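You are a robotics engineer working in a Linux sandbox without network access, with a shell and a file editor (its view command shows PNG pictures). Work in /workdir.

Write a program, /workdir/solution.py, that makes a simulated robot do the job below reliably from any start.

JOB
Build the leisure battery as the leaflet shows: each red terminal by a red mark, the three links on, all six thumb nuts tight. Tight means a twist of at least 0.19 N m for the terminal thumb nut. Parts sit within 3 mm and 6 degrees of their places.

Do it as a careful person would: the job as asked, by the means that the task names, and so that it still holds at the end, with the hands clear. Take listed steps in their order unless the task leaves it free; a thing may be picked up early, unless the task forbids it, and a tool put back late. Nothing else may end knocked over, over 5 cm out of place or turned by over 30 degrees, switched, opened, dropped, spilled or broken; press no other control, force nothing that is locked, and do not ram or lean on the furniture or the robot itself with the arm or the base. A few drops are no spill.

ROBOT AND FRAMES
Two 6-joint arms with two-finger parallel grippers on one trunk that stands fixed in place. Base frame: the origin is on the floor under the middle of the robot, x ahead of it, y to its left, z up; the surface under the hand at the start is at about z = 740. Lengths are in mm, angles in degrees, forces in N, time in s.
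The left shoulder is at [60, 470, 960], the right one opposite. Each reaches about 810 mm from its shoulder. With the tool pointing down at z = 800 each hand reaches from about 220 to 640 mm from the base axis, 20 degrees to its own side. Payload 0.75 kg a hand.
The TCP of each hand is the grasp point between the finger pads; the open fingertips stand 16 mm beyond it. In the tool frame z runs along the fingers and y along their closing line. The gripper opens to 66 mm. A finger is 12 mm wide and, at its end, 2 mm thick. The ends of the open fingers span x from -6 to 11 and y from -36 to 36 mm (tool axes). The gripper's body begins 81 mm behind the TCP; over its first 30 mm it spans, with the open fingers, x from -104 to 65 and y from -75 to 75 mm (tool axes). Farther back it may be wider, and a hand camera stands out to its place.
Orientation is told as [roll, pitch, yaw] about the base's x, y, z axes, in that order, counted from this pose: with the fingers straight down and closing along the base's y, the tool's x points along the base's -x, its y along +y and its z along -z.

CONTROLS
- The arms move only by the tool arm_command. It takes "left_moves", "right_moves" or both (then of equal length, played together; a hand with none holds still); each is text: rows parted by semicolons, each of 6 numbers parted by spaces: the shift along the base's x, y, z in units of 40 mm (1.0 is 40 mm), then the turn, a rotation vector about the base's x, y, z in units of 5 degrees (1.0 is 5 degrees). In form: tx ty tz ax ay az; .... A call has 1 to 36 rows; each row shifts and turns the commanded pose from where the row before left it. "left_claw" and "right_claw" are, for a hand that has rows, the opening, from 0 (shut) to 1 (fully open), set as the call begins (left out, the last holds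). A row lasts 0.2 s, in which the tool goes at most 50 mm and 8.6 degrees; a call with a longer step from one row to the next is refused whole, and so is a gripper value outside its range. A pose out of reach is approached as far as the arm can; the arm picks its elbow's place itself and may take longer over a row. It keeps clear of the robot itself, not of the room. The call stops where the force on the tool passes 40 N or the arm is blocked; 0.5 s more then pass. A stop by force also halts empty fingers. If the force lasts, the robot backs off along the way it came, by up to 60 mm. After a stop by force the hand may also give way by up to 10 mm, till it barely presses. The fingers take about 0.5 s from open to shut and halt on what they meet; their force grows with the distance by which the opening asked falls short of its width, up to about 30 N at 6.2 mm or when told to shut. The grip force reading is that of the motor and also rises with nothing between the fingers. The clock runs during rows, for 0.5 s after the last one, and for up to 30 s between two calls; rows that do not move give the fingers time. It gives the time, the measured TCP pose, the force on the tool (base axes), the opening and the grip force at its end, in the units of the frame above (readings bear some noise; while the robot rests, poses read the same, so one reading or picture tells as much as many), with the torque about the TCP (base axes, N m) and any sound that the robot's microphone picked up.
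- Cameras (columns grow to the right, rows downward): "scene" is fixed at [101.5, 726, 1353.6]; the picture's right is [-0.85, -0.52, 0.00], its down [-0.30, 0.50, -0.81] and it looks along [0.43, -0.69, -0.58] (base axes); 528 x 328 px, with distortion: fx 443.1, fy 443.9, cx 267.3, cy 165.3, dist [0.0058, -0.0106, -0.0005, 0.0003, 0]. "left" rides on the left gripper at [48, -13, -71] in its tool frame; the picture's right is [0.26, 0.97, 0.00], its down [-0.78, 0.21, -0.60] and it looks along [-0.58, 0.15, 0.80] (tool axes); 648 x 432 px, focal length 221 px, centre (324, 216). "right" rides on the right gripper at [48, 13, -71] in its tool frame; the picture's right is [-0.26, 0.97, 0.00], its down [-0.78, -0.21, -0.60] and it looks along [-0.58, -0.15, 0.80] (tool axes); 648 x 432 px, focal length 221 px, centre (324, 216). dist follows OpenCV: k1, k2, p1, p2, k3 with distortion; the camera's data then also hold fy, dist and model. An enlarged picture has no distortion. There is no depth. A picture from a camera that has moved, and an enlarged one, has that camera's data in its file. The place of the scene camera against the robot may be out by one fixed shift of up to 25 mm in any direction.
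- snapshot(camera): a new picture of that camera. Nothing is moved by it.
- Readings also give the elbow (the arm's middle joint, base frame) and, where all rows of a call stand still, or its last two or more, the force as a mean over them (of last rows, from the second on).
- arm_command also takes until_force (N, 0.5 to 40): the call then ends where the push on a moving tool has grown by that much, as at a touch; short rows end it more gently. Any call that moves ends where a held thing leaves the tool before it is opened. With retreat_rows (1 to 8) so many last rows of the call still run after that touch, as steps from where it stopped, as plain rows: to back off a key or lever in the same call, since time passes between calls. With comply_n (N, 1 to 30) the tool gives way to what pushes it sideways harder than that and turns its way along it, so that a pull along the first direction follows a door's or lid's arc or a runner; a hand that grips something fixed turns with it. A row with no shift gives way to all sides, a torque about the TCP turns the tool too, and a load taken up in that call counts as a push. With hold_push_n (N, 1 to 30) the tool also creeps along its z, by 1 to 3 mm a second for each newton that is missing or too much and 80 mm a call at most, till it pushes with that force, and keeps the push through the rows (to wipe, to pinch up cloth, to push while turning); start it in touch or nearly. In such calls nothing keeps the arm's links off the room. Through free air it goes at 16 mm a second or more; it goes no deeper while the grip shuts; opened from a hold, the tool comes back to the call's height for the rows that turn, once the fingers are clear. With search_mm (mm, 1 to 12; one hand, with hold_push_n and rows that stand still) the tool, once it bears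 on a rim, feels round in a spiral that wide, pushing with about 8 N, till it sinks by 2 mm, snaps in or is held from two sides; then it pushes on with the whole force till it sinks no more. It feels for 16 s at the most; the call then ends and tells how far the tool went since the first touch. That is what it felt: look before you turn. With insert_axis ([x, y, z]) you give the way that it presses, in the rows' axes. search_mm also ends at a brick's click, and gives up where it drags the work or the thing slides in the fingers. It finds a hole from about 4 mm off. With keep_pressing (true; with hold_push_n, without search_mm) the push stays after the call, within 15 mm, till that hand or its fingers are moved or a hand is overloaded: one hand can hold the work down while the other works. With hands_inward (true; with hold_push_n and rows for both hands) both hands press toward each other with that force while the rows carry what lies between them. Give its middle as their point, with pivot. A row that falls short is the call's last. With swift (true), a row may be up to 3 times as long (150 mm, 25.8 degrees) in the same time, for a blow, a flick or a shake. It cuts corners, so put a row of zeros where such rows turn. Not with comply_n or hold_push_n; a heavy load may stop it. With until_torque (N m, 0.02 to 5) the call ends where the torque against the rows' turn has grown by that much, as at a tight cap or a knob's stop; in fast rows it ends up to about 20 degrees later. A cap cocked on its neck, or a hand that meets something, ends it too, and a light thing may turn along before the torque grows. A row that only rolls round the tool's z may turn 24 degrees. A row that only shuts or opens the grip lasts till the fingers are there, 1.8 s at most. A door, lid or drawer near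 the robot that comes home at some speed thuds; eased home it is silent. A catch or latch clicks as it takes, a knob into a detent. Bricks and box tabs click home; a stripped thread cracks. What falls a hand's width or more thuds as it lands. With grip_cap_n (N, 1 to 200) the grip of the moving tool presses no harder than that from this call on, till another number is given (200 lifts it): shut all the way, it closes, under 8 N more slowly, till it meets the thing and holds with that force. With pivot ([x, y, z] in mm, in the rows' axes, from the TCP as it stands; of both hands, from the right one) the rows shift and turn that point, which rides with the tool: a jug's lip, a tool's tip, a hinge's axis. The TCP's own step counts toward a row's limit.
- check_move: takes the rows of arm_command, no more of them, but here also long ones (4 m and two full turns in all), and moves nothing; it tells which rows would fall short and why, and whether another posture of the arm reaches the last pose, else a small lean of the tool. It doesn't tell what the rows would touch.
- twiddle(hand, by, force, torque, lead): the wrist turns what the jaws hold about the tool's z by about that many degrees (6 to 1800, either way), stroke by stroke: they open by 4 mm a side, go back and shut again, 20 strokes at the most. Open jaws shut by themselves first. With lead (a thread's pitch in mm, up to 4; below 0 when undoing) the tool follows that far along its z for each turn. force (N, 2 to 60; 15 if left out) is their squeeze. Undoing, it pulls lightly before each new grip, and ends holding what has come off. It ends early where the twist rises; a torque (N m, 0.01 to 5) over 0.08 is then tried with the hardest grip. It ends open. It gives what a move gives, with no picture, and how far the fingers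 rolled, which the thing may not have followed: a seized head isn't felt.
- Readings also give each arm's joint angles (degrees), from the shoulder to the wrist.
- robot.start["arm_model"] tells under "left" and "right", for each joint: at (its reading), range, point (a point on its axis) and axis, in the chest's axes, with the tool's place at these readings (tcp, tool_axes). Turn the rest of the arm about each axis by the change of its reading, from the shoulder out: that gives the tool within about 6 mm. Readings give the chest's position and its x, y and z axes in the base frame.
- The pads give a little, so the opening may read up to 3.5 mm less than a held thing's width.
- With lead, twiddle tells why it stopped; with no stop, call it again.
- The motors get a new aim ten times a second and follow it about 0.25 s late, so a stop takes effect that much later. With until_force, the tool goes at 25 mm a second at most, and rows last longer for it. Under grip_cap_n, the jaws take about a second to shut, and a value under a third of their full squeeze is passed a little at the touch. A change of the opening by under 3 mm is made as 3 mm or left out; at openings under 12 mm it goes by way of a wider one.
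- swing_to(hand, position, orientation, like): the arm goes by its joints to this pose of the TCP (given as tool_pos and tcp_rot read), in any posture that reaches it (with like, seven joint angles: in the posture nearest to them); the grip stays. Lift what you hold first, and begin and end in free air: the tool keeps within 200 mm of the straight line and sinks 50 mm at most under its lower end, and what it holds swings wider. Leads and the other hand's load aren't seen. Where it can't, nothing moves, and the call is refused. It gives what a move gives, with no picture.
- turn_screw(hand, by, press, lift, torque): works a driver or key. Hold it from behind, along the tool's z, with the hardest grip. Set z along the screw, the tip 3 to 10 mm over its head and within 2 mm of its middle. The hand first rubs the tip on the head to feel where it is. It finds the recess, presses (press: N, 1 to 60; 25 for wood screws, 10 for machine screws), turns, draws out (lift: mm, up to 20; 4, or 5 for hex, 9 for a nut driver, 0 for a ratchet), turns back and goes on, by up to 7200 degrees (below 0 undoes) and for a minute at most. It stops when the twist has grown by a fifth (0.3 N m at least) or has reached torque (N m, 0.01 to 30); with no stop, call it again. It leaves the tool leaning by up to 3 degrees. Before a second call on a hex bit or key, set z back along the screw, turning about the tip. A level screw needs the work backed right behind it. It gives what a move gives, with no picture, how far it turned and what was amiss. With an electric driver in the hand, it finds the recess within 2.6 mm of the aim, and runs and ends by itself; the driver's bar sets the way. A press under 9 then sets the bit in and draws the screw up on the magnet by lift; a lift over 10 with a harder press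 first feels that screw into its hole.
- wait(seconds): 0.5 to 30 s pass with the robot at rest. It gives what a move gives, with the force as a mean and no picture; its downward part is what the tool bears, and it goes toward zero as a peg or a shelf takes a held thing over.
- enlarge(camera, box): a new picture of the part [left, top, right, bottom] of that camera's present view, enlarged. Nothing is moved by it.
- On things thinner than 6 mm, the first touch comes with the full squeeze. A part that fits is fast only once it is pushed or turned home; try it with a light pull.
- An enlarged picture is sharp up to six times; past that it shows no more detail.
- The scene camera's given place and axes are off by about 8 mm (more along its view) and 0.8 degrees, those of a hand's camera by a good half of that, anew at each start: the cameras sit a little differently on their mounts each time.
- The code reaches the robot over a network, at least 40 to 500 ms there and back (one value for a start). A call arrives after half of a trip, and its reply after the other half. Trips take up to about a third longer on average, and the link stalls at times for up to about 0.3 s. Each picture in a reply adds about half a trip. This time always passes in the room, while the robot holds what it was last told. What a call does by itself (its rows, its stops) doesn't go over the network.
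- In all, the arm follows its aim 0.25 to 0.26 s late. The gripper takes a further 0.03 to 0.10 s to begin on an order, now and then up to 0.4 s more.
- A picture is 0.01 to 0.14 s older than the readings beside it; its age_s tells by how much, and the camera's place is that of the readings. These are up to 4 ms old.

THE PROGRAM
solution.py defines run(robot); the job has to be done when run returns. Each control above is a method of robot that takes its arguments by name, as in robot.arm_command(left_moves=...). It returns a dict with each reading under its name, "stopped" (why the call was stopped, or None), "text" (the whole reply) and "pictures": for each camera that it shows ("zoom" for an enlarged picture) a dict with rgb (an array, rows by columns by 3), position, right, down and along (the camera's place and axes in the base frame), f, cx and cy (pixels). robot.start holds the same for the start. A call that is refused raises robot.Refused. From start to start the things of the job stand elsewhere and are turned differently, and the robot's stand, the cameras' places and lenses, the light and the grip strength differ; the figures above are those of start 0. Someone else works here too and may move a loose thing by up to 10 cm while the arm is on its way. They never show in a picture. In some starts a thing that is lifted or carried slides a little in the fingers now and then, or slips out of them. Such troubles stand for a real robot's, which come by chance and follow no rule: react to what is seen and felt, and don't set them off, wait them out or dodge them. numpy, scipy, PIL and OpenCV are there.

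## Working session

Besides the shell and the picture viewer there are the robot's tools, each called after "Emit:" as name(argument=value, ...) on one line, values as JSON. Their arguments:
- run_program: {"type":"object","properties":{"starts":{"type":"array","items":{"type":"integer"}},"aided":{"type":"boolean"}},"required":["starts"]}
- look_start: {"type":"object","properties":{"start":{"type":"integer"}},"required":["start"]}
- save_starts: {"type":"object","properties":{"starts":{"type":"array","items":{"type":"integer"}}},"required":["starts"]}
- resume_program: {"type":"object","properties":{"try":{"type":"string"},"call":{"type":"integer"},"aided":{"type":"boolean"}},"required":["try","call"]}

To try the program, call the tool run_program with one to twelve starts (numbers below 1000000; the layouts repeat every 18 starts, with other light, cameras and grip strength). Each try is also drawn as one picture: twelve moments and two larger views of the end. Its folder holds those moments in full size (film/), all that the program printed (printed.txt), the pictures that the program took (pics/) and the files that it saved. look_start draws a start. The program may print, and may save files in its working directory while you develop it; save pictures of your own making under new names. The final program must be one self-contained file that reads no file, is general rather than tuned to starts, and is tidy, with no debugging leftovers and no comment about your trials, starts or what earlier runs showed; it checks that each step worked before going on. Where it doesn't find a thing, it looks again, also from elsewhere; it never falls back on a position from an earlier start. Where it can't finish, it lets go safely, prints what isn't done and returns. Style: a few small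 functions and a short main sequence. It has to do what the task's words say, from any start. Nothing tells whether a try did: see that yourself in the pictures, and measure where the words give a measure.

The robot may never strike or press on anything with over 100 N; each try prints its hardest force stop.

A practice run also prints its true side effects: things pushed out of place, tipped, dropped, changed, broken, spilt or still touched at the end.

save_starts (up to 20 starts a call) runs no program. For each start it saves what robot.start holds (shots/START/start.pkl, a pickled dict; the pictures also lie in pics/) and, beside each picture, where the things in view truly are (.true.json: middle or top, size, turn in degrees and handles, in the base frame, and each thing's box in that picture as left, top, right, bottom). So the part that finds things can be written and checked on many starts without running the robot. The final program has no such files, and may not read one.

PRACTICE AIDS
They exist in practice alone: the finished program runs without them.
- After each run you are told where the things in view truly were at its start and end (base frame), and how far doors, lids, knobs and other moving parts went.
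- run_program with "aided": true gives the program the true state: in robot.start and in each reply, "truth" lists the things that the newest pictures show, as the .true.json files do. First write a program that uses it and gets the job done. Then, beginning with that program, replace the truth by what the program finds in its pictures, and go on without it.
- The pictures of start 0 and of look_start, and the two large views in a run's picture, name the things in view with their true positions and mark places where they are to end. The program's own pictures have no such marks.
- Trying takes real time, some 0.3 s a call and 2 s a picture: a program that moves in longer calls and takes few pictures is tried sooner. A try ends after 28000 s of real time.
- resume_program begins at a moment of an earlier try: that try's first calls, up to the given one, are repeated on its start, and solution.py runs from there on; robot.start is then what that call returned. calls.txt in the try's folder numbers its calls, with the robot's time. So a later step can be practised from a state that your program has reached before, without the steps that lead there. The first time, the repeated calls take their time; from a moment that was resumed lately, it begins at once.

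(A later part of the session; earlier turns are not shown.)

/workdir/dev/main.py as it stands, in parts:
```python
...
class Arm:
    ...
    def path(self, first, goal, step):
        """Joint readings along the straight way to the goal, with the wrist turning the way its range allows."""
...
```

View /workdir/tmp/ends057.png

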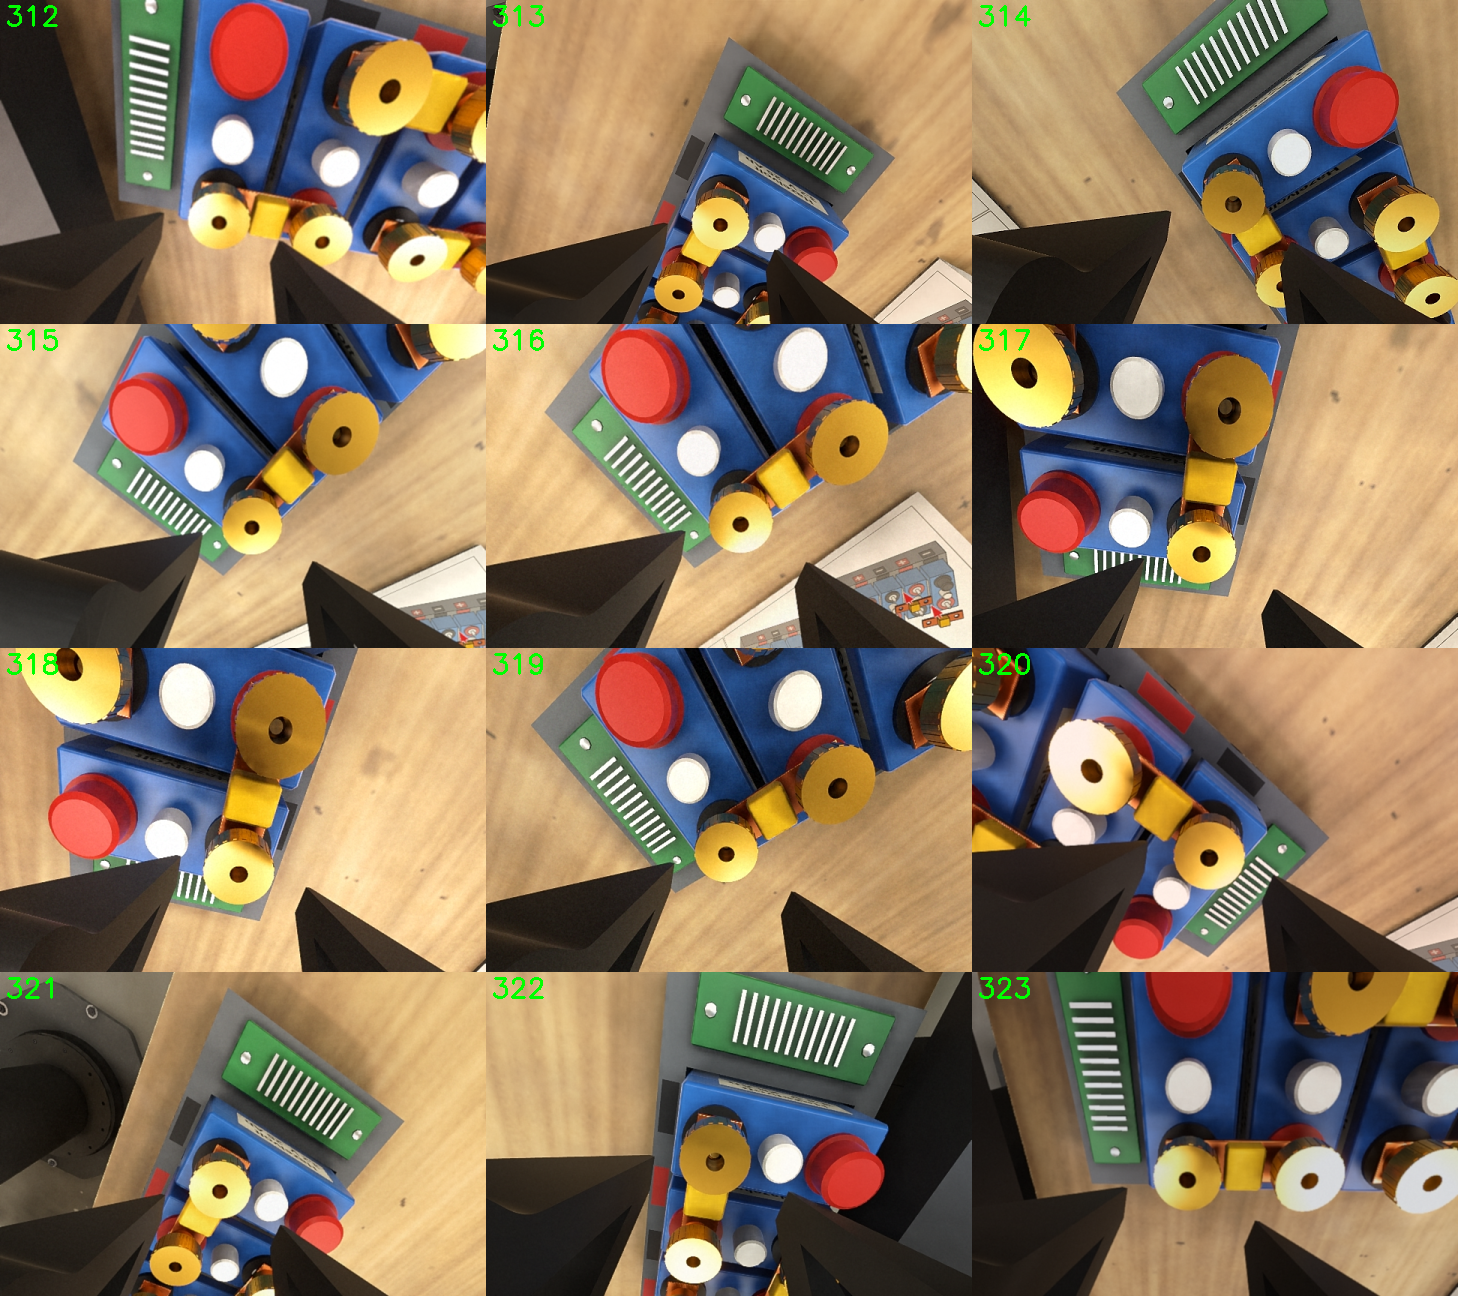

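View /workdir/tmp/end314.png

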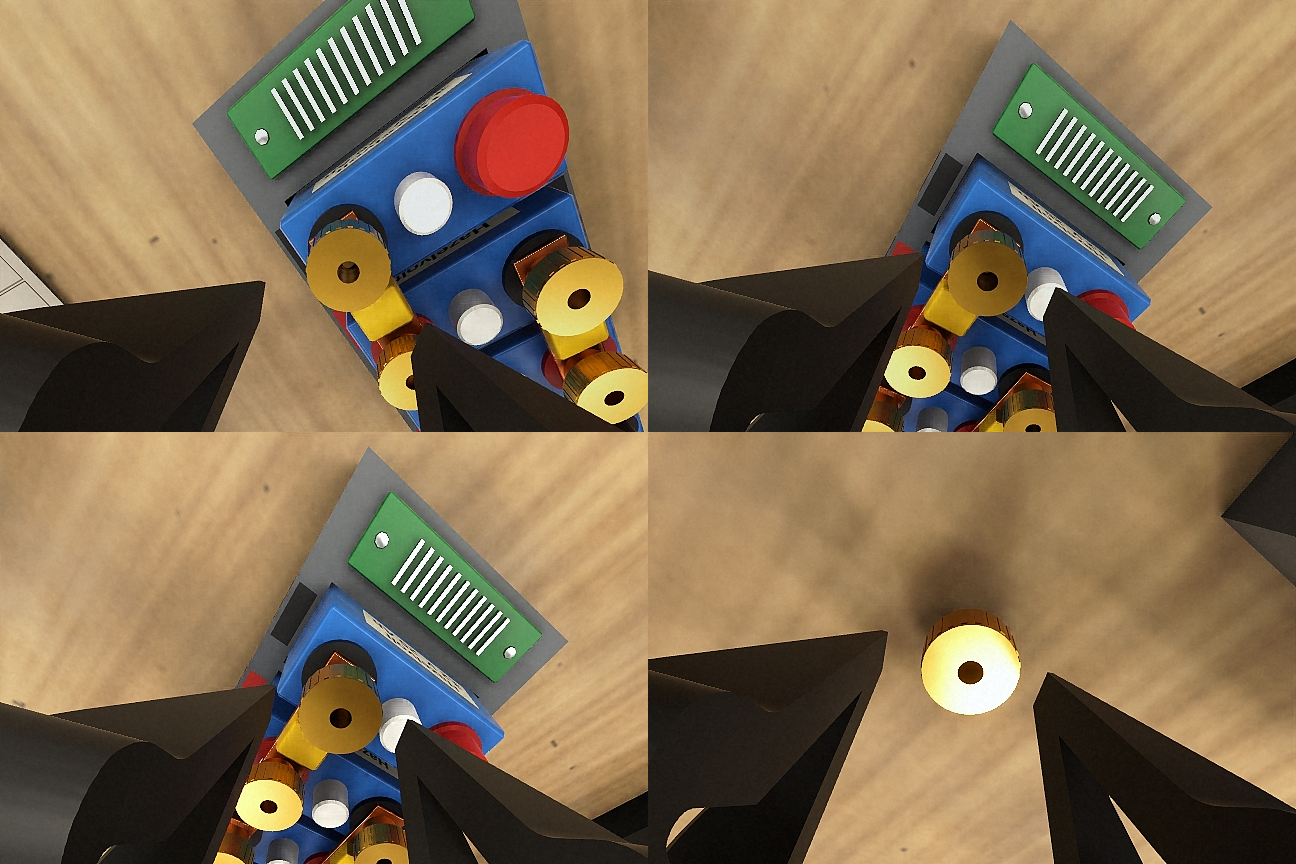

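```bash
cd /workdir; python3 - <<'EOF'
import glob,os,cv2,numpy as np
fs=sorted(glob.glob('runs/057_start314/pics/*_zoom.png'),key=lambda p:int(os.path.basename(p).split('_')[0]))
sel=fs[-78:-18:3]
tiles=[]
for f in sel:
    im=cv2.resize(cv2.imread(f),(360,240),interpolation=cv2.INTER_AREA); cv2.putText(im,os.path.basename(f)[:-9],(5,22),0,0.8,(0,255,0),2); tiles.append(im)
cv2.imwrite('tmp/mid314.png',np.vstack([np.hstack(tiles[i:i+4]) for i in range(0,20,4)]))
EOF
```

```text
(no output)
```

View /workdir/tmp/mid314.png

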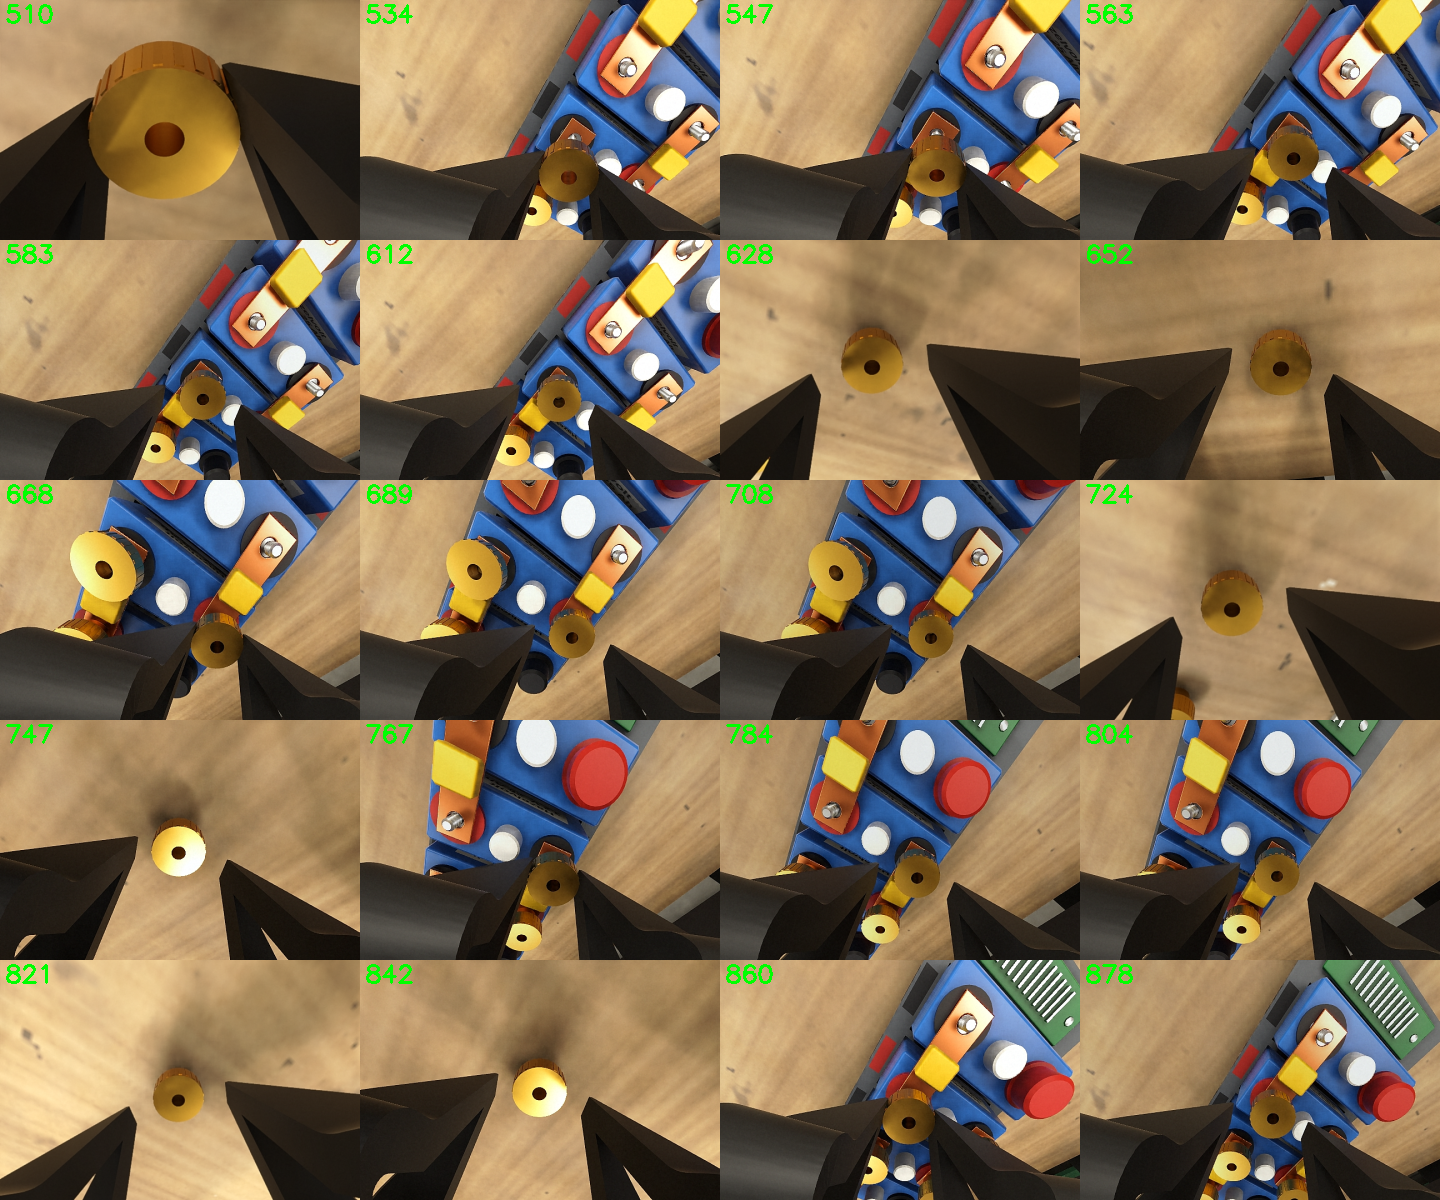

